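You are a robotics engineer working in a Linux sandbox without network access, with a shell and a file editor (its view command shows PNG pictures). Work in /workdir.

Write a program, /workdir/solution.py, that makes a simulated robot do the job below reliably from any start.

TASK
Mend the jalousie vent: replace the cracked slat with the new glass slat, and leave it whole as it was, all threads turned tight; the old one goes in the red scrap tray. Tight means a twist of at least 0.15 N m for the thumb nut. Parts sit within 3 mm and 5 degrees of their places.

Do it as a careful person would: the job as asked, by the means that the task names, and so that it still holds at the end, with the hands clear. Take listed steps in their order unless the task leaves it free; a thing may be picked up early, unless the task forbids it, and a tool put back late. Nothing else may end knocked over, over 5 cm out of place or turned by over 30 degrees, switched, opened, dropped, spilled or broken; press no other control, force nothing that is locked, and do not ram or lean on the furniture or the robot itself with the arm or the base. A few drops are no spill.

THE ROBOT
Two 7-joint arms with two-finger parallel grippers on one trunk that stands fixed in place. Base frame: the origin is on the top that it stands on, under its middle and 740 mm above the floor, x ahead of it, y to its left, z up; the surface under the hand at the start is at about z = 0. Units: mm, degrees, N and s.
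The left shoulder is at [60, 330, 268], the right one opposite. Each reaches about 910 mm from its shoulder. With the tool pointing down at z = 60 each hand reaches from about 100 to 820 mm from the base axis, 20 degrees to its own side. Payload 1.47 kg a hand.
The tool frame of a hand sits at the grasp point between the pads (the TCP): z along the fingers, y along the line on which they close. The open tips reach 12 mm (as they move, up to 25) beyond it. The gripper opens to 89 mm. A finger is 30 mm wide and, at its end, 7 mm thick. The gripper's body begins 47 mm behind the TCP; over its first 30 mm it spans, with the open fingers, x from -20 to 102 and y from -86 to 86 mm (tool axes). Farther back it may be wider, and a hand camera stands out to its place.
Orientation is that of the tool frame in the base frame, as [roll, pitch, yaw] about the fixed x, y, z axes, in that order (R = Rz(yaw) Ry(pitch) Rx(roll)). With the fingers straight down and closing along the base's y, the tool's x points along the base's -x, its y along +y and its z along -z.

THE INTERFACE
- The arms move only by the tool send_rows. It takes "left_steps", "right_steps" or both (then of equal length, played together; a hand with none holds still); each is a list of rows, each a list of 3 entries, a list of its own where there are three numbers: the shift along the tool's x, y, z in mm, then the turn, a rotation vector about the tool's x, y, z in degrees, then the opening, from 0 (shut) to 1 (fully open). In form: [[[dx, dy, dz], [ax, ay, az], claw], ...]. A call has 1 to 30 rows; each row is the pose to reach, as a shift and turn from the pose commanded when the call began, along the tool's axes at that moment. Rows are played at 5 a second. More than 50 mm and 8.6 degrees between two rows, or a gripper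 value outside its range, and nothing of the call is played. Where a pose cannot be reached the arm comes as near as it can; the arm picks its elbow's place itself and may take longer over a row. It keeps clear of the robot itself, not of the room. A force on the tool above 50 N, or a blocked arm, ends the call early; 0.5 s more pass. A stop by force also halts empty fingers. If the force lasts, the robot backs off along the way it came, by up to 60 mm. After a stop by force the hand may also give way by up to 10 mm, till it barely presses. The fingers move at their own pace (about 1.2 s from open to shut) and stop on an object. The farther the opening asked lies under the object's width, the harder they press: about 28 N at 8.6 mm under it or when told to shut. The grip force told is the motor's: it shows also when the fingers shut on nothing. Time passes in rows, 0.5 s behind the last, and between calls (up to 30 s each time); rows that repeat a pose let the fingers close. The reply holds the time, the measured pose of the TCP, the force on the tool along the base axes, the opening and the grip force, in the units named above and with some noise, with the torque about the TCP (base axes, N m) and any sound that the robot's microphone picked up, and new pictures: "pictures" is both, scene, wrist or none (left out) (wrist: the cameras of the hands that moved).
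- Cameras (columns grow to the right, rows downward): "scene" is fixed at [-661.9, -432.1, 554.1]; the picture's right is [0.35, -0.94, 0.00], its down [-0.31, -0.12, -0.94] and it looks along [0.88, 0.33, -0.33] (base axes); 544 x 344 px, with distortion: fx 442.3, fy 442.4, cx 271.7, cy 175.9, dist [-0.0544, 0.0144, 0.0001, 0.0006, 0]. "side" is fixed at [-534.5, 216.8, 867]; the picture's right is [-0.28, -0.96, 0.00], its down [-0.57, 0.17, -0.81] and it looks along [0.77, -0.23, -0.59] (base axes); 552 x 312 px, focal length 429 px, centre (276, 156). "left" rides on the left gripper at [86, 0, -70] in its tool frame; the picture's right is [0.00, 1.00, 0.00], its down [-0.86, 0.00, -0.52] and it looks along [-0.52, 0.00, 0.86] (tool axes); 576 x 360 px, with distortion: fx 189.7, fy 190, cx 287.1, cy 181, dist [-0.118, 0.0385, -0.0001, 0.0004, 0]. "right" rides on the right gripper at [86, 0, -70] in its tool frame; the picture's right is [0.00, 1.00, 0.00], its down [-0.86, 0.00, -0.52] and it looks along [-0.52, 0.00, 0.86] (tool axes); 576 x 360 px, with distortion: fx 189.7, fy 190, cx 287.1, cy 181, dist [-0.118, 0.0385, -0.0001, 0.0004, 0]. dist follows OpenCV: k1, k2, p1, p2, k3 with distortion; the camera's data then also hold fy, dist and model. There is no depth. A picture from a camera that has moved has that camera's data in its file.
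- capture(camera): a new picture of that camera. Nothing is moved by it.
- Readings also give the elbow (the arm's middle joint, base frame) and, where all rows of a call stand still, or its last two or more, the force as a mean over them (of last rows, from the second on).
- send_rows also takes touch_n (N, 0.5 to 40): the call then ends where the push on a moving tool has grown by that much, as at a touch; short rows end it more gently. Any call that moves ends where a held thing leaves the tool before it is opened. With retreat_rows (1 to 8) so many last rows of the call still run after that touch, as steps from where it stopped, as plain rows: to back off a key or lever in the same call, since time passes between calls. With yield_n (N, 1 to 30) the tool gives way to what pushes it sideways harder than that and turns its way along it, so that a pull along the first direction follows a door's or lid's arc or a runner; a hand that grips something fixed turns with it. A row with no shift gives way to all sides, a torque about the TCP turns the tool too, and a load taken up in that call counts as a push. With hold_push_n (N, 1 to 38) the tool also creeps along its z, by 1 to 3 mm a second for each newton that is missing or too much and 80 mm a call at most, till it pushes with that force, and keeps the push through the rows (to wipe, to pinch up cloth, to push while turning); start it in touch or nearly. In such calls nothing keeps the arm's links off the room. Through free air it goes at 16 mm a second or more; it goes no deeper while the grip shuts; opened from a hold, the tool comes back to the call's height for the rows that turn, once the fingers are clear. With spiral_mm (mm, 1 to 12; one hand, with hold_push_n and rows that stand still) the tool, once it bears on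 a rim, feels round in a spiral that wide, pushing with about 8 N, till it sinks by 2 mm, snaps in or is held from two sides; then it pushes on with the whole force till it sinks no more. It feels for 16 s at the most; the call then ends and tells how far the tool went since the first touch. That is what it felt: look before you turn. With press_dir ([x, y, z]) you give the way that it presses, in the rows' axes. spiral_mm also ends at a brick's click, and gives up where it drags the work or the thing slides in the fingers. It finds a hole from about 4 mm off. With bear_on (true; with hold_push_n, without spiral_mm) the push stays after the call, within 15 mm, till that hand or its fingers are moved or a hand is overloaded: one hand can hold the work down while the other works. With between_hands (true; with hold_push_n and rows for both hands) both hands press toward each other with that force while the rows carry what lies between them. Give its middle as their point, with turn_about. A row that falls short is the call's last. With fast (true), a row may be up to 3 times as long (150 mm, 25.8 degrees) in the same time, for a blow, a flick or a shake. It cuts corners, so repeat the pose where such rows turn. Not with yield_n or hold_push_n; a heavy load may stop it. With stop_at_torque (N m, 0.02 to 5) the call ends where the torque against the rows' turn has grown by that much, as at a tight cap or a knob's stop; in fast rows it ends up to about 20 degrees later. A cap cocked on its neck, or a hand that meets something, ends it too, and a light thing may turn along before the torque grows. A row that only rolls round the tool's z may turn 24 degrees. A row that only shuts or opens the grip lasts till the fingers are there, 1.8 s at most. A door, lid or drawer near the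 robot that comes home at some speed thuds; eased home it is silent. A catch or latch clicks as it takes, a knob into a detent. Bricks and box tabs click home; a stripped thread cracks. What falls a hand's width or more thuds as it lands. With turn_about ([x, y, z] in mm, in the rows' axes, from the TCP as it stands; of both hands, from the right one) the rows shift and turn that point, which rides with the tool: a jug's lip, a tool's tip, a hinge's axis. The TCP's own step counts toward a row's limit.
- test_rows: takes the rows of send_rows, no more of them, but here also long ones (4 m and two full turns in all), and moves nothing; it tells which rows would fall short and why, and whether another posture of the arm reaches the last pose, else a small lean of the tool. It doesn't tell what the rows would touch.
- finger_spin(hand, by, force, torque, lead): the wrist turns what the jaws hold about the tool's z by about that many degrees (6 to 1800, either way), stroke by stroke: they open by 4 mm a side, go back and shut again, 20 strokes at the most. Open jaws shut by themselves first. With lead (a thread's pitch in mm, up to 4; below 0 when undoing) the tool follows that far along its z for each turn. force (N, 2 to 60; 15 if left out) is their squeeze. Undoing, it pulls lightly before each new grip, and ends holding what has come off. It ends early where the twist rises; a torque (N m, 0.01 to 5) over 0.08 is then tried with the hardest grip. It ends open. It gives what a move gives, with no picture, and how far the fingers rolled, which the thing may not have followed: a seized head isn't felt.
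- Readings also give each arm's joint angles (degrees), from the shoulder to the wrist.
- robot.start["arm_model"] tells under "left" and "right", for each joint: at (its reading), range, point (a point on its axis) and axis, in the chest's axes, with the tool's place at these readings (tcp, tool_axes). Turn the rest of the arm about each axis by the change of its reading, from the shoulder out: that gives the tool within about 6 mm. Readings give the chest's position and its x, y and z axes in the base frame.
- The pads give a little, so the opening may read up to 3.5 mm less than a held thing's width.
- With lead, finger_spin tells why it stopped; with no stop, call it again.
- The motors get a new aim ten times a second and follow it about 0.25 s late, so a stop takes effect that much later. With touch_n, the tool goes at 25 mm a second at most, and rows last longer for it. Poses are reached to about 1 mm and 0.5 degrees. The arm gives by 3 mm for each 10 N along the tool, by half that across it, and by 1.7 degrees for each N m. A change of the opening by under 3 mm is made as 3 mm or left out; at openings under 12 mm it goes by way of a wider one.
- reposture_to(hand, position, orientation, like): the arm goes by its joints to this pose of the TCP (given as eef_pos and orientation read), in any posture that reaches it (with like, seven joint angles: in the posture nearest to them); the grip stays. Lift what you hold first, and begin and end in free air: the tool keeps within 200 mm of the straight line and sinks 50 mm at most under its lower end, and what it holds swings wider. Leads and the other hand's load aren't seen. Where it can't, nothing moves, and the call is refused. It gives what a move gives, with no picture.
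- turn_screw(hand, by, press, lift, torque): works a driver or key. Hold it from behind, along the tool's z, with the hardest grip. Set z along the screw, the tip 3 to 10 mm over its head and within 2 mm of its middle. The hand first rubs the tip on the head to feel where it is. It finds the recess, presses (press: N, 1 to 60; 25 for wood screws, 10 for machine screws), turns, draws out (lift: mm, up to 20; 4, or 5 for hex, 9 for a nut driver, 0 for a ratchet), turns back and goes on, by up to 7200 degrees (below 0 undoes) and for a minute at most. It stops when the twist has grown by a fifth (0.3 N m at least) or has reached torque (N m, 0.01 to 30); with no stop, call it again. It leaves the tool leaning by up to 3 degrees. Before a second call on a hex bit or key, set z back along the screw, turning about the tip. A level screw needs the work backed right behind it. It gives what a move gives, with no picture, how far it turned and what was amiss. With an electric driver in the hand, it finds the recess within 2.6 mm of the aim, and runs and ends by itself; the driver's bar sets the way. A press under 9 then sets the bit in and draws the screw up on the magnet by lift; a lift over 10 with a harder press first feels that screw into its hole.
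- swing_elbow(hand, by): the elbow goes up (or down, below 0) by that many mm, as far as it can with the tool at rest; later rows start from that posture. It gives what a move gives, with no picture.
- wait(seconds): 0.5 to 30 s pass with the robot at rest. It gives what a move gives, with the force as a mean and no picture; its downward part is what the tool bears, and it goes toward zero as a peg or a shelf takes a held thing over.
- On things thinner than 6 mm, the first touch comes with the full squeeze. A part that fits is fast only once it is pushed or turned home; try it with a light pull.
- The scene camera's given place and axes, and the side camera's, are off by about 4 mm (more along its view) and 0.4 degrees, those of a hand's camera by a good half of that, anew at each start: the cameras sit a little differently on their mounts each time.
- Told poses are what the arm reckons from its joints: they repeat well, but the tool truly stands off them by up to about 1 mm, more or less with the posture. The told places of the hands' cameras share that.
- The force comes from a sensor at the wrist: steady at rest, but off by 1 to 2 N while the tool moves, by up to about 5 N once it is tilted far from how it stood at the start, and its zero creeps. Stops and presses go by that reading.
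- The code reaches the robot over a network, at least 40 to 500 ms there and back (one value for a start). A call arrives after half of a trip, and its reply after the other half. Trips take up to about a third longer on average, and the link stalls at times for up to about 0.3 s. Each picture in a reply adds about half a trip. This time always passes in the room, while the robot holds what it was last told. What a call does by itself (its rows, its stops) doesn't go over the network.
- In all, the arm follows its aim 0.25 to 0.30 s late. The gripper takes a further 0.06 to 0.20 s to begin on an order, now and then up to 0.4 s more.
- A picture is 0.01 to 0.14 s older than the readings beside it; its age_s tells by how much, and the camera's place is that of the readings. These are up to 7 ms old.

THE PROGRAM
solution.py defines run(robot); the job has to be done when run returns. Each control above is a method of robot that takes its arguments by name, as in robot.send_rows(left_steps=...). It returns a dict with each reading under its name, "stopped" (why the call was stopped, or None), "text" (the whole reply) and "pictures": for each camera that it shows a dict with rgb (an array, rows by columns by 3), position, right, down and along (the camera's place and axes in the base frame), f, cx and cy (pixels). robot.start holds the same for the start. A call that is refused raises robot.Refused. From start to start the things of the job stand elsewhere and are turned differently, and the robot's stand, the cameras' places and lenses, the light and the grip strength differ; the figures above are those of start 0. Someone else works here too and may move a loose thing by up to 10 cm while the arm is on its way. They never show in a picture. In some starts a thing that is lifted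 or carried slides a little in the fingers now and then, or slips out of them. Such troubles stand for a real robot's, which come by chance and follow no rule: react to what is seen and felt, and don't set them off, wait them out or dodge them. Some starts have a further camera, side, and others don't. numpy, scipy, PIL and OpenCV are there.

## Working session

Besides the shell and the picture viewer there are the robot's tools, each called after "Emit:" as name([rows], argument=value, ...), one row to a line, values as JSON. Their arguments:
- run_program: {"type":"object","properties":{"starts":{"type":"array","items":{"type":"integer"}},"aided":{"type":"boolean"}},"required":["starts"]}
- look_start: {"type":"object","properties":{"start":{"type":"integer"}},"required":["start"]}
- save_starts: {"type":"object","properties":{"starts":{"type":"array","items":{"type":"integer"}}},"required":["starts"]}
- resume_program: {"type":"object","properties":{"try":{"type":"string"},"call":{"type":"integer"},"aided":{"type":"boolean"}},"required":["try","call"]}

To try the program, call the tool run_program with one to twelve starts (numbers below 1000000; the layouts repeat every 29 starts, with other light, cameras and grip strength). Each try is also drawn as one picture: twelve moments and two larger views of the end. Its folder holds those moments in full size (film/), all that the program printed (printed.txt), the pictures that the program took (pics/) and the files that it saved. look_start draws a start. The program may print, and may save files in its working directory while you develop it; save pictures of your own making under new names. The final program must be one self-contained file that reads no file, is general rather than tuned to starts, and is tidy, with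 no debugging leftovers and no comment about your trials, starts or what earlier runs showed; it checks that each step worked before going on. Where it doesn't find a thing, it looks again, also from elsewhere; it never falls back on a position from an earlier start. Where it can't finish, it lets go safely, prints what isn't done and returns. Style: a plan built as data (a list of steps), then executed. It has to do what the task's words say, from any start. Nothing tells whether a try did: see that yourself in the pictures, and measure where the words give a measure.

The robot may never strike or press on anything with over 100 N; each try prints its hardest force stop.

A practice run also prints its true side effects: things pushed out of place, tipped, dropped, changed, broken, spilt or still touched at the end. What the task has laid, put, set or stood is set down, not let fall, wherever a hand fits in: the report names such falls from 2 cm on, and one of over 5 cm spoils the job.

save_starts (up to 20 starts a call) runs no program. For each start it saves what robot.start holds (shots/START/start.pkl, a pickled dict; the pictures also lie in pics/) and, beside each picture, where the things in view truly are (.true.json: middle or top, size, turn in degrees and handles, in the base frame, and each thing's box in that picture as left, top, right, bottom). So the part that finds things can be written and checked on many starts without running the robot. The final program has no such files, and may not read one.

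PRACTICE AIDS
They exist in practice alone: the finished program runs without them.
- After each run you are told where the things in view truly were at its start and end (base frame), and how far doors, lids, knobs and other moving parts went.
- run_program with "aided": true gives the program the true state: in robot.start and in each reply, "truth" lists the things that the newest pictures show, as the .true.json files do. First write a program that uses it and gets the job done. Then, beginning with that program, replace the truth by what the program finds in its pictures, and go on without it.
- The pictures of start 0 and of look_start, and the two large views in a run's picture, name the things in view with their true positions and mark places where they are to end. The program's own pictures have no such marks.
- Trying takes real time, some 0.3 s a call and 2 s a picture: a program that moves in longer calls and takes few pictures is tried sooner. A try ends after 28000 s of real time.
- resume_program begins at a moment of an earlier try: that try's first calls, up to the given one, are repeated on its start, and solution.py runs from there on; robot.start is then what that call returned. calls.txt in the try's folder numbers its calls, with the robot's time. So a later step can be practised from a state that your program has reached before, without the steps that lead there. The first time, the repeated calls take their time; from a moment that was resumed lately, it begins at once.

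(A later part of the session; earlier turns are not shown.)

```bash
cd /workdir; cat src/50_places.py
```

```text
# ---------------------------------------------------------------- the places of the parts

class Place:
    """Where a part sits on its base. The tool waits depth mm out of the seat, and aims anew near mm out of it."""
    kind, depth, near, loose, one_try = None, 60.0, 8.0, 0.0, False

    def __init__(self, scene, base=None, seat=None):
        self.scene, self.base, self.seat = scene, base, seat

    def seats(self, hand, part):
        """The poses that the part may be given here, each with its cost."""
        return part.kind.either_way(self.base.pose @ self.seat)

    def grasps(self, part):
        """The grasps that the part may be taken from here with, each with its cost."""
        odd = part.kind.odd_grasps if self.seat is None else ()
        return [(grasp, 0.0) for grasp in part.kind.grasps] + [(grasp, 6.0) for grasp in odd]

    def way(self):
        return UP if self.seat is None else (self.base.pose @ self.seat)[:3, 2]

    def lanes_in(self, part, seat, grasp, cost=0.0):
        return [Lane(seat, grasp, self.way() @ seat[:3, :3], self.depth, cost)]

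    def lanes_out(self, part, seat, grasp, cost):
        return self.lanes_in(part, seat, grasp, cost)

    def follow(self, hand, anchor, view, far):
        return self.scene.follow(anchor, [view], far)

    def height(self, part, lane):
        return (part.pose[:3, 3] - lane.seat[:3, 3]) @ lane.way

    def lower(self, hand, lane, height, pace=1.5, touch=3.0):
        """Moves the held part toward that height over its seat. Tells whether it touched something on the way."""
        return hand.move(lane.out(height) @ hand.load.grasp, pace, touch_n=touch)

    def expect_seated(self, part, lane, within):
        if self.height(part, lane) > within:
            raise Trouble(f"the {part.name} stops {self.height(part, lane):.0f} mm short of its seat")

    def free(self, hand, part, lane):
        """With the open jaws around the part: makes it the hand's load."""
        hand.set_jaws(part.kind.squeeze(lane.grasp))
        hand.expect_between_jaws(part, lane.grasp)
        hand.take(part, lane.seat, lane.grasp)

    def enter(self, hand, part, lane):
        """With the part held near its seat: seats it and lets go."""
        if not self.lower(hand, lane, -10):
            raise Trouble(f"nothing bears the {part.name}")
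        self.expect_seated(part, lane, within=10)
        hand.let_go(self, lane.seat)

    def shows(self, part, view):
        """Whether the view shows the part where it was put."""
        found = self.scene.confirm(part, view)
        return (found.convincing or found.support > 0.2) and np.all(np.less(apart(part.pose, found.pose), (5, 8)))

    def will_do(self, part):
        """Whether a part that was meant for this place may stay as it has been found."""
        return False

    def holds(self, part, pose):
        """The part's pose in this place, if a part found in that pose has fallen into it, or else None."""
        if part.kind is not self.kind or any(thing.place is self for thing in self.scene.things):
            return None
        seat = self.base.pose @ self.seat
        for alike in part.kind.alike:
            x, y, z, *lean = six_of(inverse(seat) @ pose @ alike)
            if math.hypot(x, y) < 4 and -5 < z < self.loose + 5 and np.linalg.norm(lean) < (25 if part.kind is NUT else 4):
                return seat @ shift(z=self.loose * (z > self.loose / 2))
        return None


class Holder(Place):
    """The slot that the new slat stands in. From its lane the slat shows edge-on, so the hand also looks from one side."""
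    kind, depth, aside, side_view = SLAT, 55.0, 35.0, None

    def lanes_out(self, part, seat, grasp, cost):
        return [dataclasses.replace(lane, sweep=2 * self.aside) for lane in self.lanes_in(part, seat, grasp, cost)]

    def follow(self, hand, anchor, view, far):
        if far:
            hand.roll(self.aside)
            self.side_view = hand.look()
            hand.roll(-self.aside)
        return self.scene.follow(anchor, [view, self.side_view], far)


class Anywhere(Place):
    """Where a part has fallen. It is drawn out the way that it catches least on the other things."""

    def lanes_out(self, part, seat, grasp, cost):
        """The jaws may also come at a slat's faces more steeply than it lies, and line it up as they shut."""
        pads, lanes = grasp @ shift(z=PAD), self.ways_out(part, seat, grasp, cost)
        if lanes and part.kind.width(grasp) < 10:
            skewed = min((seat @ pads @ turn(x=14 * side) @ inverse(pads) for side in SIDES), key=lambda pose: (pose @ grasp)[2, 2])
            lanes += self.ways_out(part, skewed, grasp, cost + 4)
        return lanes

    def ways_out(self, part, seat, grasp, cost):
        tool = seat @ grasp
        if tool[2, 2] > 0:
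            return []
        upward = unit(UP - tool[2, 1] * tool[:3, 1] - 0.1 * tool[:3, 2])
        skin, others, lanes = carry(seat, part.kind.skin), self.scene.others(part), []
        for way, depth in itertools.product((upward, -tool[:3, 2]), (60.0, 110.0)):
            path = np.r_[np.linspace(0, depth, 7)[:, None] * way, depth * way + vec(25, 50)[:, None] * UP]
            sunk = np.maximum(-others.distance(skin + path[:, None]), 0)
            snag = np.maximum(sunk - sunk[0], 0).sum() / 10
            lanes.append(Lane(seat, grasp, way @ seat[:3, :3], depth, cost + snag + depth / 300))
        return [min(lanes[:2], key=lambda lane: lane.cost), min(lanes[2:], key=lambda lane: lane.cost)]

    def follow(self, hand, anchor, view, far):
        found = self.scene.confirm(anchor, view)
        return found.fill > 0.3 and apart(anchor.pose, found.pose)[0] < 12


class Ground(Place):
    """A level surface. A part that the tool can't set on it squarely is set down leaning, and eased down."""

    def will_do(self, part):
        return part.place is self

    def lay_down(self, hand, part, lane, place=None, seat=None):
        self.lower(hand, lane, -3)
        self.expect_seated(part, lane, within=14)
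        hand.let_go(place, seat)
        hand.set_jaws(min(hand.opening + 8, FULL_OPENING))
        closing = hand.pose[:3, 1]
        hand.move(shift(*unit(UP - closing * closing[2]) * 26) @ hand.pose, pace=3, touch_n=8)


class Table(Ground):
    """Any free spot on the table, near the vent."""

    def __init__(self, scene, planner):
        super().__init__(scene)
        self.planner = planner

    def seats(self, hand, part):
        frame, tray = self.scene.frame.pose, self.scene.tray
        spots = carry(frame, lattice(np.arange(-480, 481, 30), np.arange(-480, 481, 30), 0))
        spots = spots[np.abs(np.linalg.norm(spots - hand.arm.shoulder * (1, 1, 0), axis=1) - 440) < 220]
        yaws = yaw_of(frame) + np.arange(0, 360, 90 if part.kind is NUT else 30)
        lying = lattice(np.linspace(-0.5, 0.5, 9) * part.kind.size[0], vec(-0.5, 0, 0.5) * max(part.kind.size[1:]), 0)
        outlines = np.array([carry(turn(z=yaw), lying) for yaw in yaws])
        points = spots[:, None, None] + outlines
        room = np.minimum(self.scene.obstacles(part).distance(points), tray.kind.body.at(tray.pose).distance(points) - 60).min(axis=-1)
        by_robot = beyond_balls(points, self.planner.fixed).min(axis=-1)
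        beyond = self.planner.beyond_table(spots[:, None, None] + 0.7 * outlines).max(axis=-1)
        paths = np.linspace(part.pose[:3, 3], spots, 12, axis=1)
        way = np.linalg.norm(spots - part.pose[:3, 3], axis=1) / 300 + 2 * self.planner.hazard(paths)
        cramped = 3 * (90 - room) if part.kind is SLAT else 70 - room
        costs = np.maximum([cramped, 130 - by_robot, beyond + 40], 0).sum(axis=0) / 40 + 6 * (beyond > 0) + way[:, None] - way.min()
        costs[(room < 18) | (by_robot < 38) | (beyond > 60)] = math.inf
        best = np.column_stack(np.unravel_index(np.argsort(costs, axis=None)[:300], costs.shape))
        return [(flat(*spots[i, :2], yaws[k]), costs[i, k]) for i, k in best if costs[i, k] < math.inf]

    def lanes_in(self, part, seat, grasp, cost=0.0):
        lanes = []
        for rank, rest in enumerate(part.kind.rests):
            lean = tilt_of(rest @ grasp @ DOWN)
            if lean < 68 and len(lanes) < 2:
                skin, fingers = carry(rest, part.kind.skin), finger_balls(part.kind.approach(grasp))
                tips = np.min(carry(rest @ grasp, fingers[:, :3])[:, 2] - fingers[:, 3])
                foot = np.r_[skin.mean(axis=0)[:2], min(skin[:, 2].min() - (lean > 30) * 3, tips + 1)]
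                lanes += super().lanes_in(part, seat @ shift(*-foot) @ rest, grasp, cost + rank)
                if lean < 30:
                    break
        return lanes

    def lanes_out(self, part, seat, grasp, cost):
        return super().lanes_in(part, seat, grasp, cost)

    def expect_seated(self, part, lane, within):
        """A part that has been hard to get rid of is left where it first touches."""
        if part.bearer.tries <= TRIES_WITH_ONE_GRIP:
            super().expect_seated(part, lane, within)

    def enter(self, hand, part, lane):
        if part.kind is SLAT or tilt_of(lane.seat) > 10 or lane.seat[2, 3] > 1:
            self.lay_down(hand, part, lane)
        else:
            super().enter(hand, part, lane)
            part.local = levelled(lane.seat)

    def shows(self, part, view):
        return self.scene.follow(part, [view])

    def will_do(self, part):
        skin = carry(part.pose, part.kind.skin)
        return part.place is self or part.kind is SLAT and skin[:, 2].max() < 15 < self.scene.boxes(part).distance(skin).min()

    def holds(self, part, pose):
        lying = min((pose @ flip for flip in part.kind.alike[::part.kind.turns]), key=tilt_of)
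        in_the_open = tilt_of(lying) < 12 and abs(lying[2, 3]) < 4 and self.scene.within_vent(lying[:3, 3]) < 0
        return levelled(lying) if part.kind is not SLAT and in_the_open else None


class Tray(Ground):
    """A slat is stood on its edge by one long wall of the tray, leaning far over.
    One that has swung in the jaws drags the light tray along, so it gets just one try with each grip."""
    depth, near, one_try = 70.0, 12.0, True

    def seats(self, hand, part):
        return [(self.base.pose @ side @ turn(z=yaw) @ shift(43 - 1.2 * abs(yaw), 0, 6.5 + lift) @ turn(y=-lean) @ turn(z=90) @ alike,
                 max(50 - lean, 0) / 10 + lift / 6 + abs(yaw) / 20)
                for side in TRAY.alike for alike in SLAT.alike for yaw in (0, -7, 7)
                for lean, lift in ((35, 0), (45, 0), (52, 0), (58, 8), (64, 16))]

    def enter(self, hand, part, lane):
        self.lay_down(hand, part, lane, self, self.base.pose @ flat(0, 0, 90, 7) @ turn(x=90) @ inverse(SLAT.middle))

    def shows(self, part, view):
        floor = carry(self.base.pose, lattice(np.linspace(-45, 45, 10), np.linspace(-80, 80, 17), 10))
        glass, red = (evidence([view], colour, floor, self.scene.boxes(part)).sum() for colour in ("glass", "red"))
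        return glass > 0.3 * (glass + red)

    def holds(self, part, pose):
        x, y, z = np.abs((inverse(self.base.pose) @ pose @ part.kind.middle)[:3, 3])
        return pose if part.name == "cracked slat" and x < 30 and y < 40 and z < 30 else None


class Clips(Place):
    """The pair of clips on the rails that hold one slat."""
    kind, depth, near = SLAT, 90.0, 46.0

    def enter(self, hand, part, lane):
        if not self.lower(hand, lane, 7, pace=2.5, touch=6):
            self.lower(hand, lane, -10, touch=5)
        self.expect_seated(part, lane, within=20)
        hand.let_go(self, lane.seat)


class Posts(Place):
    """The keeper bar rests on two posts, with their studs through its holes."""
    tips = STUD_TOP - POST_TOP
    kind, depth, near = BAR, tips + 35, tips + 4

    def enter(self, hand, part, lane):
        if self.lower(hand, lane, self.tips - 10, pace=1.2):
            hand.feel_for_hole(push=5, radius=3)
        if self.height(part, lane) > 2:
            self.lower(hand, lane, -5, touch=4)
        self.expect_seated(part, lane, within=7)
        hand.let_go(self, self.base.pose @ self.seat)


class Stud(Place):
    """A thumb nut on its stud. The hand turns it in strokes, and lets it guide where the next stroke begins."""
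    tip = STUD_TOP - BAR_TOP
    kind, depth, near, loose = NUT, tip + 35, tip + 4, THREAD
    pitch, loose_jaws, tight, most_turns = 1.0, 38.0, 0.2, 12

    def lanes_in(self, part, seat, grasp, cost=0.0):
        straight = super().lanes_in(part, seat, grasp, cost)[0]
        return [dataclasses.replace(straight, sweep=sweep, cost=cost + 120 / sweep)
                for sweep in (240, 168, 96, 48) if tilt_of(grasp @ DOWN) < 12]

    def stroke(self, hand, part, lane, degrees, **options):
        """Grips the nut and turns it. Tells whether the twist ended that, and how far the nut bends the tool aside."""
        rest, hand.opening = hand.force, part.kind.squeeze(lane.grasp)
        stopped = hand.roll(degrees, self.pitch, **options)
        hand.expect_between_jaws(part, lane.grasp)
        return stopped, hand.strain_from(rest)

    def swing_back(self, hand, part, degrees, aside=vec(0, 0, 0)):
        hand.opening = self.loose_jaws
        lower = (inverse(hand.pose) @ part.pose @ part.kind.grasps[0])[2, 3]
        hand.roll(degrees, aside=aside * (0.7, 0.7, 1) + lower * UP)

    def free(self, hand, part, lane):
        self.swing_back(hand, part, lane.sweep / 2)
        for _ in range(math.ceil(self.most_turns * 360 / lane.sweep)):
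            rest = hand.force
            _, aside = self.stroke(hand, part, lane, -lane.sweep)
            turned = hand.pose
            hand.play([vec(0, 0, -1.5, 0, 0, 0)] * 2)
            if hand.strain_from(rest)[2] < 0.6 and not hand.move(raised(turned, 7), pace=1, touch_n=4):
                hand.take(part, self.base.pose @ self.seat @ shift(z=THREAD + 7), lane.grasp)
                return
            part.local[2, 3] = min(part.local[2, 3] + self.pitch * lane.sweep / 360, BAR_TOP + THREAD)
            self.swing_back(hand, part, lane.sweep, np.r_[aside[:2], hand.strain_from(rest)[2]])
        raise Trouble(f"the {part.name} doesn't come off")

    def enter(self, hand, part, lane):
        self.lower(hand, lane, THREAD - 1.5, pace=1.2)
        if self.height(part, lane) > THREAD + 2:
            hand.feel_for_hole(push=4, radius=3)
        self.expect_seated(part, lane, within=THREAD + 2.5)
        hand.let_go(self, lane.out(THREAD))
        self.scene.follow(self.base, [hand.look()])
        hand.settle(part.pose @ part.kind.grasps[0])
        self.tighten(hand, part, lane)

    def tighten(self, hand, part, lane):
        """Turns till the twist stops a stroke. As the hand springs back from that, the nut is then nipped up with a new grip."""
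        self.swing_back(hand, part, -lane.sweep / 2)
        for _ in range(math.ceil(self.most_turns * 360 / lane.sweep)):
            start = hand.pose
            stopped, aside = self.stroke(hand, part, lane, lane.sweep, stop_at_torque=self.tight + 0.04)
            angle = wrap(six_of(inverse(start) @ hand.pose)[5] - lane.sweep / 2) + lane.sweep / 2
            part.local[2, 3] = max(part.local[2, 3] - self.pitch * angle / 360, BAR_TOP)
            self.swing_back(hand, part, -angle, aside)
            if stopped and self.bears_twist(hand, part, lane):
                if part.local[2, 3] > BAR_TOP + THREAD / 2:
                    raise Trouble(f"the {part.name} jams before it is down")
                part.local[2, 3] = BAR_TOP
                return
        raise Trouble(f"the {part.name} doesn't get tight")

    def bears_twist(self, hand, part, lane, steps=16, degrees=3):
        """Turns the nut on by small steps, till it has stood against the tight twist after three of them."""
        rest, borne = hand.moment, 0
        for _ in range(steps):
            self.stroke(hand, part, lane, degrees)
            borne += (rest - hand.moment) @ hand.pose[:3, 2] > self.tight
            if borne == 3:
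                return True
        self.swing_back(hand, part, -steps * degrees)
        return False
```

```bash
cd /workdir; cat dev/rp.py; ls runs/032_start298/pics | wc -l; ls runs/032_start298/pics | tr '\n' ' ' | sed 's/[0-9]*_[a-z]*.json //g' | cut -c1-3000; echo; wc -l runs/032_start298/calls.txt; grep -n "finger_spin" runs/032_start298/calls.txt | cut -c1-200 | head -40
```

```text
# rp.py run n... : montage of a run's own pictures (clean builds)
import sys,glob,cv2,json,numpy as np
ims=[]
for t in sys.argv[2:]:
    f=glob.glob('/workdir/runs/%s/pics/%03d_*.png'%(sys.argv[1],int(t)))
    if not f: print('no',t); continue
    im=cv2.resize(cv2.imread(f[0]),(576,360)); cv2.putText(im,f[0].split('/')[-1][:-4],(4,16),0,.55,(0,255,255),1); ims.append(im)
    print(t,json.load(open(f[0][:-3]+'json')).get('position') if glob.glob(f[0][:-3]+'json') else '')
while len(ims)%2: ims.append(ims[0]*0)
cv2.imwrite('/workdir/view/m.png',np.vstack([np.hstack(ims[i:i+2]) for i in range(0,len(ims),2)]))
546
000_left.png 000_right.png 000_scene.png 000_side.png 006_scene.png 007_side.png 008_left.png 009_right.png 012_left.png 016_right.png 021_right.png 023_right.png 026_right.png 034_left.png 037_left.png 039_left.png 040_scene.png 041_side.png 042_left.png 043_right.png 047_left.png 051_left.png 095_left.png 098_left.png 105_left.png 106_scene.png 107_side.png 108_left.png 109_right.png 113_left.png 117_left.png 163_left.png 165_scene.png 166_side.png 167_left.png 168_right.png 171_left.png 173_left.png 175_left.png 183_right.png 185_right.png 187_right.png 191_right.png 194_right.png 203_right.png 205_right.png 216_right.png 218_right.png 220_right.png 224_right.png 226_right.png 228_right.png 229_scene.png 230_side.png 231_left.png 232_right.png 238_left.png 240_left.png 242_left.png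 247_left.png 249_left.png 251_left.png 260_right.png 263_right.png 272_right.png 274_right.png 289_left.png 291_left.png 293_left.png 297_left.png 299_left.png 302_left.png 303_scene.png 304_side.png 305_left.png 306_right.png 314_right.png 316_right.png 318_right.png 322_right.png 324_right.png 326_right.png 327_scene.png 328_side.png 329_left.png 330_right.png 336_left.png 339_left.png 347_left.png 352_left.png 358_left.png 359_scene.png 360_side.png 361_left.png 362_right.png 369_right.png 372_right.png 380_right.png 384_right.png 387_right.png 397_right.png 398_scene.png 399_side.png 400_left.png 401_right.png 407_right.png 409_right.png 413_right.png 421_right.png 425_right.png 429_right.png 438_right.png 439_scene.png 440_side.png 441_left.png 442_right.png 449_left.png 452_left.png 460_left.png 464_left.png 468_left.png 477_left.png 478_scene.png 479_side.png 480_left.png 481_right.png 485_left.png 488_left.png 496_left.png 499_left.png 502_left.png 510_left.png 543_left.png 544_scene.png 545_side.png 546_left.png 547_right.png 550_left.png 553_left.png 561_left.png 564_left.png 567_left.png 574_left.png 584_scene.png 585_side.png 586_left.png 587_right.png 591_left.png 593_left.png 595_left.png 598_left.png 600_left.png 602_left.png 604_left.png 608_left.png 619_left.png 620_scene.png 621_side.png 622_left.png 623_right.png 624_left.png 625_left.png 629_left.png 635_left.png 636_scene.png 637_side.png 638_left.png 639_right.png 643_left.png 646_left.png 654_left.png 657_left.png 660_left.png 668_left.png 678_scene.png 679_side.png 680_left.png 681_right.png 684_left.png 686_left.png 688_left.png 691_left.png 693_left.png 695_left.png 699_left.png 702_left.png 718_left.png 720_left.png 721_scene.png 722_side.png 723_left.png 724_right.png 725_left.png 726_scene.png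 727_side.png 728_left.png 729_right.png 730_left.png 731_left.png 735_left.png 741_left.png 742_scene.png 743_side.png 744_left.png 745_right.png 748_left.png 751_left.png 759_left.png 762_left.png 765_left.png 773_left.png 782_scene.png 783_side.png 784_left.png 785_right.png 788_left.png 790_left.png 792_left.png 795_left.png 797_left.png 799_left.png 802_left.png 805_left.png 817_left.png 818_sc

912 runs/032_start298/calls.txt
```

```bash
cd /workdir; python dev/rp.py 032_start298 163 175 187 194 205 220 228 242 >/dev/null; cp view/m.png view/m1.png; python dev/rp.py 032_start298 251 263 274 293 299 302 553 561 564 567 >/dev/null; sed -n '160,166p' runs/032_start298/calls.txt | cut -c1-250
```

```text
160 391.2 s capture
161 392.9 s send_rows
162 396.6 s send_rows
163 397.0 s capture
164 398.6 s send_rows
165 399.8 s send_rows
166 400.9 s send_rows
```

View /workdir/view/m1.png

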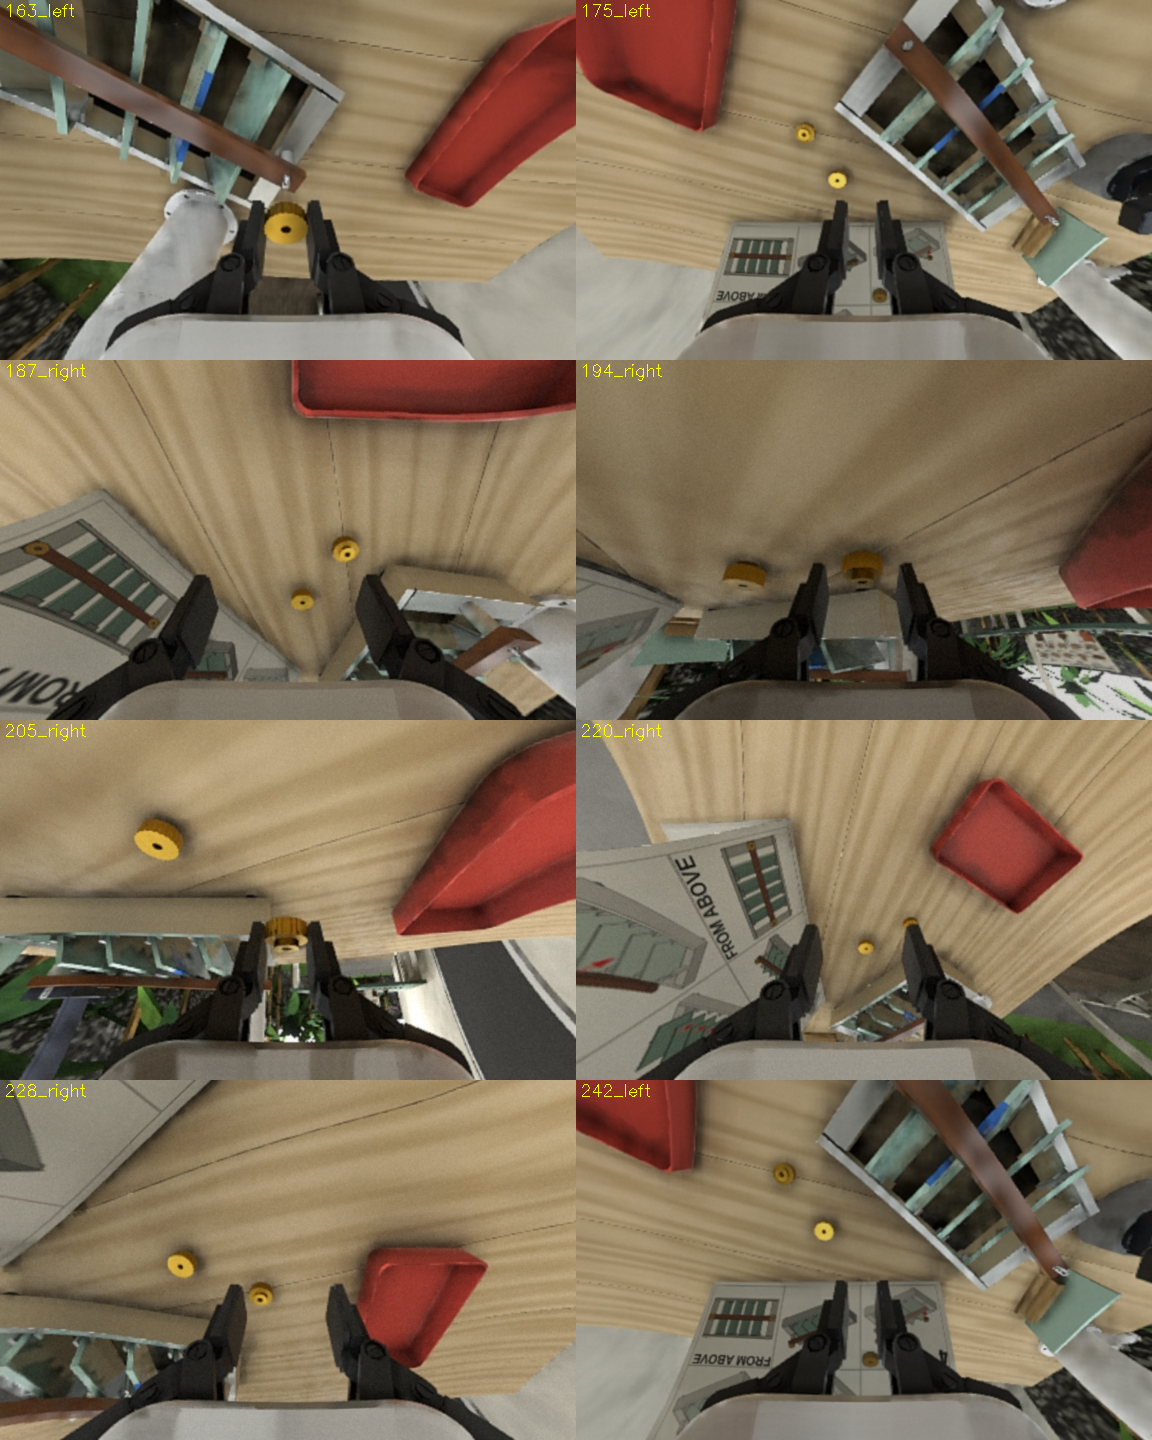

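View /workdir/view/m.png

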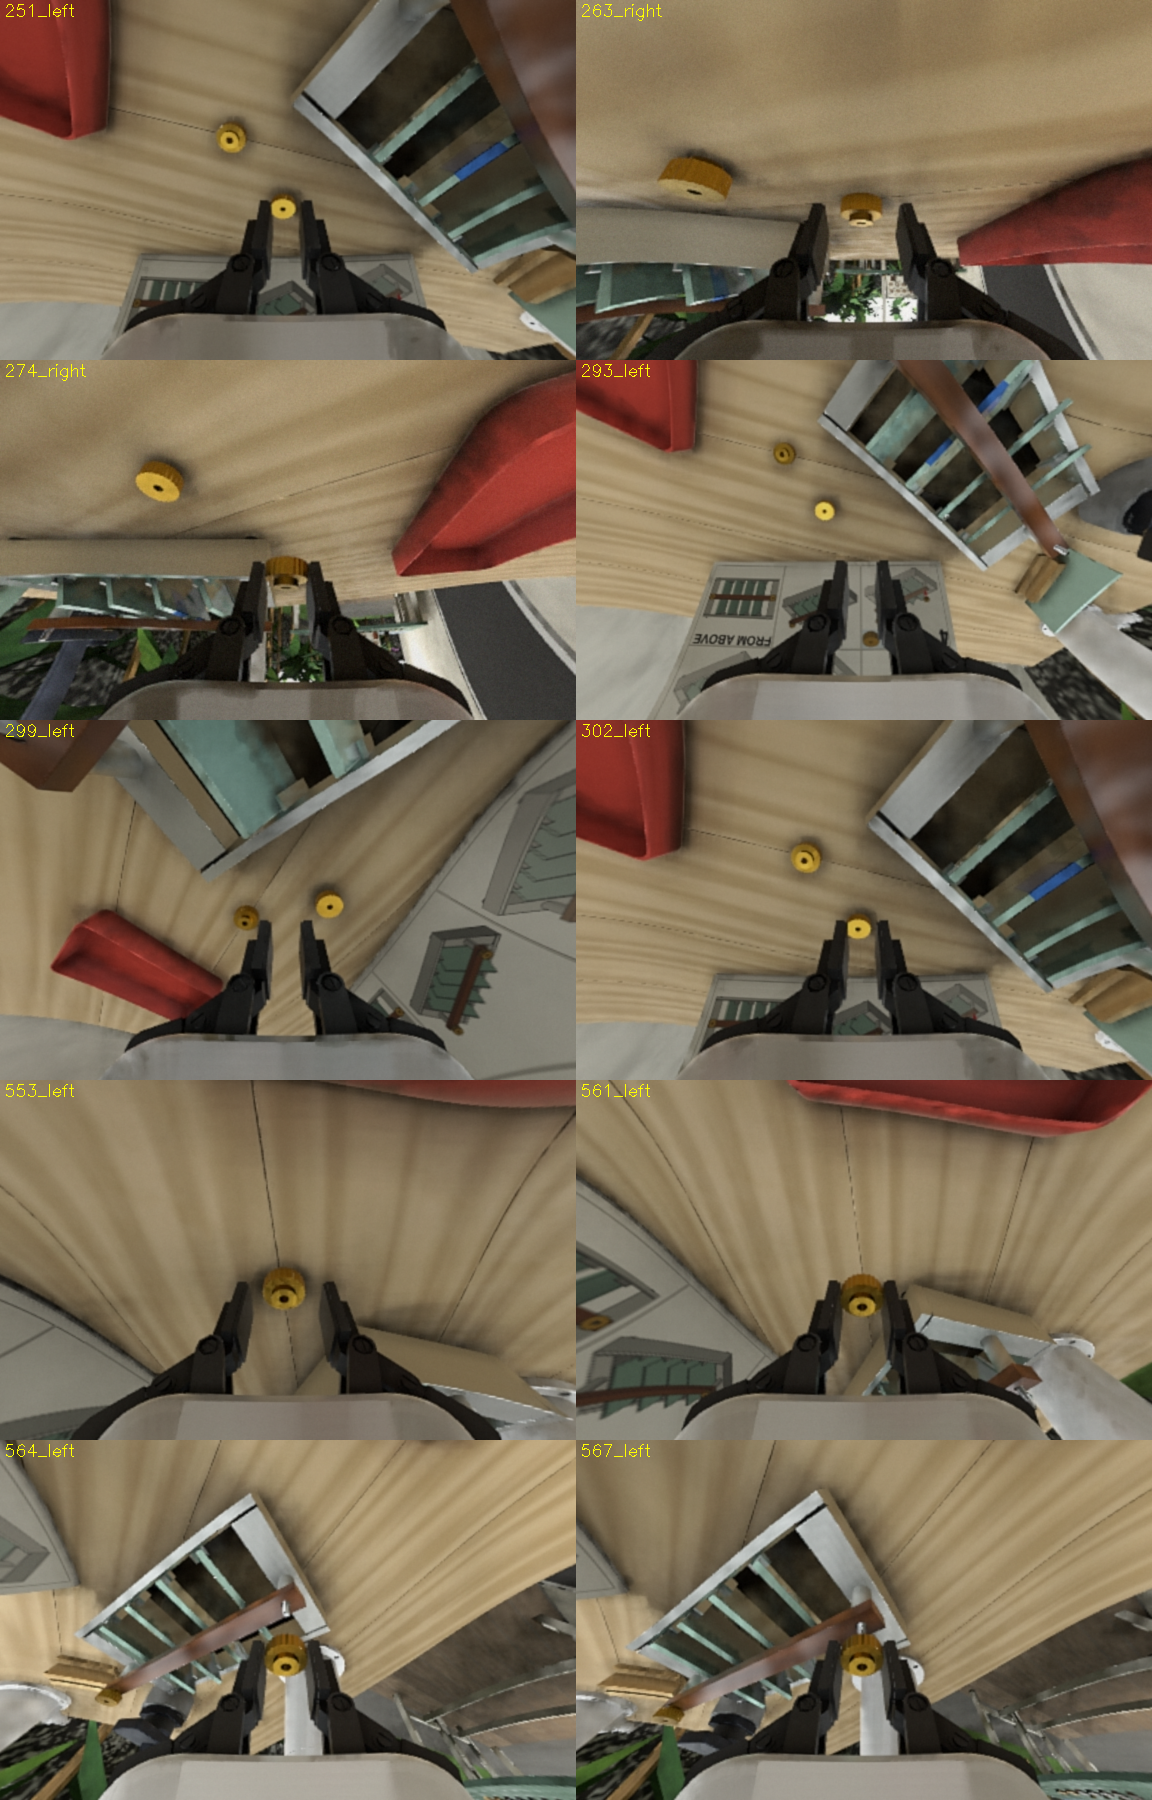

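```bash
cd /workdir; cat src/24_fit.py src/20_views.py
```

```text
# ---------------------------------------------------------------- finding shapes in pictures

ON_TABLE = vec(15, 15, 0, 0, 0, 8)
MOUNT_SPREAD = vec(2.5, 2.5, 3.5, 0.3, 0.3, 0.3)


def evidence(views, colour, points, hidden_by=Boxes()):
    """For each point, the share of the views onto it that show the colour there."""
    shown, count = np.zeros(len(points)), np.zeros(len(points))
    for view in views:
        pixels, seen = view.project(points)
        seen[seen] = ~(view.hidden_by + hidden_by).hide(view.pose[:3, 3], points[seen])
        columns, rows = np.rint(pixels[seen]).astype(int).T
        shown[seen] += view.maps[colour][rows, columns]
        count += seen
    return shown / np.maximum(count, 1 + 0.25 * (len(views) > 2))


def search(shape, views, low, high, step, count, blocked=Boxes()):
    """The likeliest places of a shape that stands on the table between two corners, beside what is blocked, with their scores."""
    pad = math.ceil((np.linalg.norm(shape.edges[:, 0, :2], axis=1).max() + 30) / step)
    xs, ys = (np.arange(-pad, math.ceil((b - a) / step) + pad) * step + a for a, b in zip(low, high))
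    layers, marks = {}, []
    for solid in shape.solids:
        share = 1 / sum(other.colour == solid.colour for other in shape.solids) / len(set(shape.edge_colours))
        for points, sign in zip(solid.paint(), (1.0, -0.7)):
            for point in points:
                key = solid.colour, step * round(point[2] / step)
                if key not in layers:
                    layers[key] = evidence(views, key[0], lattice(xs, ys, key[1])).reshape(len(xs), -1).astype(np.float32)
                marks.append((layers[key], point, sign * share / len(points)))
    yaws = np.linspace(0, shape.period, max(1, round(shape.period * pad / 80)), endpoint=False)
    scores = np.zeros((len(yaws), len(xs) - 2 * pad, len(ys) - 2 * pad), np.float32)
    for score, yaw in zip(scores, yaws):
        cells = pad + np.rint(carry(turn(z=yaw), [mark[1] for mark in marks])[:, :2] / step).astype(int)
        for (layer, _, weight), (i, j) in zip(marks, cells):
            score += np.float32(weight) * layer[i:i + score.shape[0], j:j + score.shape[1]]
    scores[:, blocked.distance(lattice(xs[pad:-pad], ys[pad:-pad], 8)).reshape(scores.shape[1:]) < 35] = -1
    peaks = np.argwhere(scores == ndimage.maximum_filter(scores, (9, 7, 7), mode=("wrap", "nearest", "nearest")))
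    peaks = peaks[np.argsort(-scores[tuple(peaks.T)])[:count]]
    return [(flat(xs[i + pad], ys[j + pad], yaws[k]), float(scores[k, i, j])) for k, i, j in peaks]


def match_edges(shape, pose, view, camera, hidden_by, reach):
    """Looks across each visible edge of the shape, up to reach pixels, for the picture's edge of that colour."""
    eye, edges = carry(inverse(pose), camera[:3, 3]), shape.edges
    facing = np.einsum("nfk,nk->nf", edges[:, 2:4], eye - edges[:, 0]) > 0
    pixels, seen = view.project(carry(pose, edges[:, 0]), camera)
    seen &= facing[:, 0] != facing[:, 1]
    seen[seen] = ~(shape.boxes.at(pose) + view.hidden_by + hidden_by).hide(camera[:3, 3], carry(pose, edges[seen, 0]))
    edges, pixels, colours = edges[seen], pixels[seen], shape.edge_colours[seen]
    if not len(edges):
        return np.zeros((0, 3)), np.zeros((0, 2)), np.zeros((0, 2)), np.zeros(0)
    along = view.project(carry(pose, edges[:, 0] + edges[:, 1]), camera)[0] - pixels
    outward = unit(along[:, ::-1] * (1, -1) + 1e-9)
    outward *= np.sign(np.sum(outward * (pixels - view.project(carry(pose, edges[:, 4]), camera)[0]), axis=1))[:, None]
    offsets = np.arange(-reach - 2, reach + 2.1, 0.5)
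    line = pixels[:, None] + offsets[:, None] * outward[:, None]
    strip = [line + side * outward[:, None, ::-1] * (1, -1) for side in (-1, 0, 1)]
    rgb = np.mean([sample(view.rgb, row) for row in strip], axis=0)
    colour = np.zeros(line.shape[:2])
    for name in set(colours):
        colour[colours == name] = sample(view.maps[name], line[colours == name])
    steep = np.linalg.norm(rgb[:, 5:-3] - rgb[:, 3:-5], axis=2) + 1e-6
    ends = np.clip(colour[:, :-8] - colour[:, 8:], 0, 1)
    best = np.clip(np.argmax(steep * ends * np.exp(-0.5 * (offsets[4:-4] / reach) ** 2), axis=1), 2, steep.shape[1] - 3)
    rows, near = np.arange(len(best))[:, None], best[:, None] + np.arange(-2, 3)
    crest = np.maximum(steep[rows, near] - 0.6 * steep[rows, near].max(axis=1, keepdims=True), 0)
    offset = np.sum(crest * offsets[4:-4][near], axis=1) / crest.sum(axis=1)
    weight = np.clip(2 * ends[rows[:, 0], best] - 0.5, 0, 1) * np.clip(steep[rows[:, 0], best] / 12, 0, 1)
    return edges[:, 0], pixels + offset[:, None] * outward, outward, weight * np.clip(np.linalg.norm(along, axis=1) * 2, 0, 1) ** 0.5


@dataclasses.dataclass
class Fit:
    """A pose, with how many points of its edges agree with the views and their share, and the same for its area."""
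    pose: np.ndarray
    mount: np.ndarray
    agreeing: float
    support: float
    area: float = 0.0
    fill: float = 0.0

    @property
    def convincing(self):
        by_edges = self.support > 0.3 and self.agreeing > 15 or self.support > 0.18 and self.agreeing > 70
        return by_edges and self.fill >= 0 or self.fill > 0.6 and self.area > 50


def fit(shape, pose, views, spread=ON_TABLE, reaches=(10, 6, 3, 2), hidden_by=Boxes(), with_mount=False):
    """Lays the shape's edges onto those in the views. spread tells how far off each of the pose's six values may be."""
    spread = np.r_[spread, MOUNT_SPREAD * with_mount]
    free, values = spread > 0, np.zeros(12)

    def unpack(scaled):
        values[free] = scaled * spread[free]
        return pose @ nudge(values[:6]), nudge(values[6:])

    def misses(scaled):
        place, mount = unpack(scaled)
        return np.concatenate([np.sum((view.project(carry(place, points), view.pose @ mount)[0] - found) * outward, axis=1)
                               for view, (points, found, outward, _) in zip(views, matches)])

    scaled = np.zeros(free.sum())
    for reach in reaches:
        place, mount = unpack(scaled)
        matches = [match_edges(shape, place, view, view.pose @ mount, hidden_by, reach) for view in views]
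        weights = np.concatenate([match[3] for match in matches])
        for tolerance in reach * vec(0.6, 0.3, 0.2, 0.2):
            miss = misses(scaled)
            slopes = np.column_stack([(misses(scaled + 1e-4 * axis) - miss) / 1e-4 for axis in np.eye(len(scaled))])
            trust = weights / (1 + (miss / tolerance) ** 2) ** 2
            normal = slopes.T @ (slopes * trust[:, None]) + np.eye(len(scaled))
            scaled = scaled - np.linalg.solve(normal, slopes.T @ (miss * trust) + scaled)
    agreeing = float(np.sum(weights * (np.abs(misses(scaled)) < 0.5 * reaches[-1])))
    return Fit(*unpack(scaled), agreeing, agreeing / max(len(weights), 1))


class Silhouettes:
    """Rates poses of a shape by how well it fills what shows its colour in the views, unless its lookalikes explain that."""

    def __init__(self, shape, views, others, lookalikes, around):
        self.points, self.normals = (np.concatenate(rows) for rows in zip(*(solid.faces() for solid in shape.solids)))
        self.shape, self.views, self.others, self.around, self.layers = shape, views, others, around, []
        for view in views:
            eye, rays = view.pose[:3, 3], view.rays()
            shown = 2 * cv2.resize(view.maps[shape.solids[0].colour], rays.shape[1::-1], interpolation=cv2.INTER_AREA) - 1
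            depth = (others + view.hidden_by).entry(eye, rays)
            explained = lookalikes.entry(eye, rays, grown=2) < depth
            self.layers.append((view, rays, np.dstack([np.minimum(shown, 1 - explained), depth]).astype(np.float32)))

    def cover(self, pose):
        """For each pixel that the shape covers, its area in square mm: above 0 for the colour, below 0 for another."""
        areas = []
        for view, rays, layer in self.layers:
            eye, (shown, depth) = view.pose[:3, 3], np.moveaxis(layer, -1, 0)
            front = np.minimum(depth, self.shape.boxes.at(pose).entry(eye, rays))
            own = self.shape.own.at(pose).entry(eye, rays, grown=0)
            areas.append(shown * (own < np.minimum(front + 4, FAR)) * np.sum(np.square(eye - self.around)) * 4 / view.focal.prod())
        return np.concatenate(areas, axis=None) / len(self.views)

    def look_up(self, points):
        """For each view: the ways to its eye, and at each point 1 for the colour, -1 for another, 0 if it can't tell."""
        for view, _, layer in self.layers:
            ways = view.pose[:3, 3] - points
            far = np.linalg.norm(ways, axis=-1)
            pixels, seen = view.project(points)
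            shown, depth = np.moveaxis(sample(layer, pixels / 2 - 0.25), -1, 0)
            scale = np.sum(np.square(view.pose[:3, 3] - self.around)) / far ** 3
            yield ways * scale[..., None], shown * (seen & (far < depth + 3))

    def rate(self, poses):
        """For many poses at once, roughly what their covers add up to."""
        normals = self.normals @ poses[:, :3, :3].transpose(0, 2, 1)
        return np.mean([np.sum(np.maximum(np.sum(normals * ways, axis=-1), 0) * shown, axis=1)
                        for ways, shown in self.look_up(carry_each(poses, self.points))], axis=0)

    def clearance(self, poses):
        """For each pose, how far it floats over the table and the other things; below 0 where it sinks in."""
        points = carry_each(poses, self.points)
        return np.minimum(self.others.distance(points), points[..., 2]).min(axis=1)

    def climb(self, poses, spread, resting):
        """Improves the poses by ever smaller random steps, and keeps the few best."""
        def score(poses):
            unlikely = np.maximum(np.abs(self.clearance(poses) - 0.5) - 1.5, 0) / 8 if resting else 0
            return self.rate(poses) * (0.5 + 0.5 / (1 + unlikely ** 2))

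        random, scores, rounds = np.random.default_rng(0), score(poses), 40 if resting else 16
        for scale, count in zip(np.geomspace(1, 0.1, rounds), np.geomspace(120 if resting else 20, 3, rounds)):
            best = np.argsort(-scores)[:round(count)]
            steps = random.normal(size=(len(best), 8 + int(60 / count), 6)) * spread * scale
            steps *= (random.random(steps.shape) < 0.5) * (np.arange(steps.shape[1]) > 0)[:, None]
            tried = poses[best, None] @ nudges(steps.reshape(-1, 6)).reshape(len(best), -1, 4, 4)
            scores = score(tried.reshape(-1, 4, 4)).reshape(len(best), -1)
            poses, scores = tried[np.arange(len(best)), scores.argmax(axis=1)], scores.max(axis=1)
        return list(poses)

    def best_fit(self, starts, spread):
        """Fits the edges from each of the starts. The first counts unless another is clearly better where the two differ."""
        fits = [fit(self.shape, start, self.views, spread, (8, 4, 3, 2), self.others) for start in starts]
        covers = np.array([self.cover(found.pose) for found in fits])
        gains = np.sum(covers - covers[0] - 0.4 * np.abs(covers - covers[0]), axis=1) - 20 * (np.arange(len(fits)) > 0)
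        found, cover = fits[np.argmax(gains)], covers[np.argmax(gains)]
        return dataclasses.replace(found, area=cover.sum(), fill=cover.sum() / (np.abs(cover).sum() + 1))


# ---------------------------------------------------------------- pictures

# The shades of each colour as log(red / green), log(blue / green) and log(green), told from those of the table's wood.
WOOD = vec(0.15, -0.27, 5.0)
COLOURS = {
    "yellow": [(0.08, -0.5, 0.2), (0.15, -0.9, -0.4), (-0.03, -0.27, 0.3)],
    "brown": [(0.17, 0.08, -0.6), (0.24, -0.1, -1), (0.06, 0.24, -0.2)],
    "red": [(0.54, 0.09, -0.8)],
    "glass": [(-0.26, 0.1, -0.2), (-0.18, 0.01, -0.3), (-0.27, 0.13, 0.3)],
    "white": [(-0.11, 0.22, 0.5), (-0.1, 0.17, 0.5)],
    "blue": [(-0.5, 0.6, -0.5)],
    "glare": [(-0.14, -0.02, 0.75)],
    "other": [(0.01, 0, 0.3), (0.08, -0.2, -0.6), (0, 0.04, 0.3), (-0.28, -0.3, -0.9),
              (-0.11, 0.15, -1.7), (-0.38, -0.05, -0.7), (0.02, -0.15, -0.7)]}
COLOUR_SCALE = vec(1.0, 1.0, 0.12)


def sample(image, pixels):
    """The image's values at these pixels, which lie along the last axis."""
    grid = pixels.reshape(len(pixels), -1, 2).astype(np.float32)
    values = cv2.remap(image, grid, None, cv2.INTER_LINEAR, borderMode=cv2.BORDER_REPLICATE)
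    return values.reshape(pixels.shape[:-1] + image.shape[2:])


def colour_cast(tones):
    """The table's tone in this light: the commonest of those that wood may have."""
    guesses = np.r_[np.zeros((1, 3)), tones[::17][np.linalg.norm(tones[::17], axis=1) < 0.22]]
    common = np.sum(spatial.distance.cdist(guesses, tones[::3]) < 0.05, axis=1)
    cast = guesses[np.argmax((common + 20) * np.exp(-50 * np.square(guesses).sum(axis=1)))]
    for reach in (0.08, 0.06):
        near = tones[np.linalg.norm(tones - cast, axis=1) < reach]
        cast = np.median(near, axis=0) if len(near) > 100 else cast
    return cast


class View:
    """One picture, its camera, and for each colour a map of how likely a pixel is of it."""

    def __init__(self, picture, mount=np.eye(4), hidden_by=None):
        self.rgb = picture["rgb"].astype(np.float32)
        self.told = np.eye(4)
        self.told[:3] = np.column_stack([picture[key] for key in ("right", "down", "along", "position")])
        self.pose = self.told @ mount
        self.focal = vec(picture["f"], picture.get("fy", picture["f"]))
        self.centre = vec(picture["cx"], picture["cy"])
        self.distortion = picture.get("dist", [0.0] * 5)
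        self.hidden_by = hidden_by or Boxes()
        tone = np.log(cv2.GaussianBlur(self.rgb, (0, 0), 0.6) + 8)
        tone = np.stack([tone[..., 0] - tone[..., 1], tone[..., 2] - tone[..., 1], tone[..., 1]], axis=-1)
        tone = (tone - WOOD) * COLOUR_SCALE
        tone = tone.reshape(-1, 3) - colour_cast(tone[::4, ::4].reshape(-1, 3))
        misses = np.array([spatial.distance.cdist(np.multiply(shades, COLOUR_SCALE), tone, "sqeuclidean").min(axis=0)
                           for shades in COLOURS.values()], np.float32).reshape(len(COLOURS), *self.rgb.shape[:2])
        odds = np.exp((misses.min(axis=0) - misses) / 0.005)
        self.maps = dict(zip(COLOURS, odds / odds.sum(axis=0)))
        self.maps["glass"] += self.maps["blue"] + self.maps["glare"]
        self.maps["yellow"] += 0.6 * self.maps["glare"]

    def project(self, points, pose=None):
        """The pixels of the points, and which of them lie in the picture."""
        local = carry(inverse(self.pose if pose is None else pose), points)
        ray = local[..., :2] / np.maximum(local[..., 2:], 1.0)
        x, y = ray[..., 0], ray[..., 1]
        k1, k2, p1, p2, k3 = self.distortion
        r2 = x * x + y * y
        skew = np.stack([2 * p1 * x * y + p2 * (r2 + 2 * x * x), p1 * (r2 + 2 * y * y) + 2 * p2 * x * y], axis=-1)
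        pixels = (ray * (1 + r2 * (k1 + r2 * (k2 + r2 * k3)))[..., None] + skew) * self.focal + self.centre
        inside = np.all((pixels > 3) & (pixels < vec(*self.rgb.shape[1::-1]) - 4), axis=-1)
        return pixels, inside & (local[..., 2] > 10) & (r2 < 5)

    def rays(self):
        """The way that every other pixel looks, in the base frame."""
        columns, rows = np.meshgrid(*(np.arange(0.5, length, 2) for length in self.rgb.shape[1::-1]))
        pixels = (np.stack([columns, rows], axis=-1) - self.centre) / self.focal
        ideal = cv2.undistortPoints(pixels.reshape(-1, 1, 2), np.eye(3), vec(*self.distortion)).reshape(pixels.shape)
        return unit(np.dstack([ideal, np.ones_like(rows)])) @ self.pose[:3, :3].T
```

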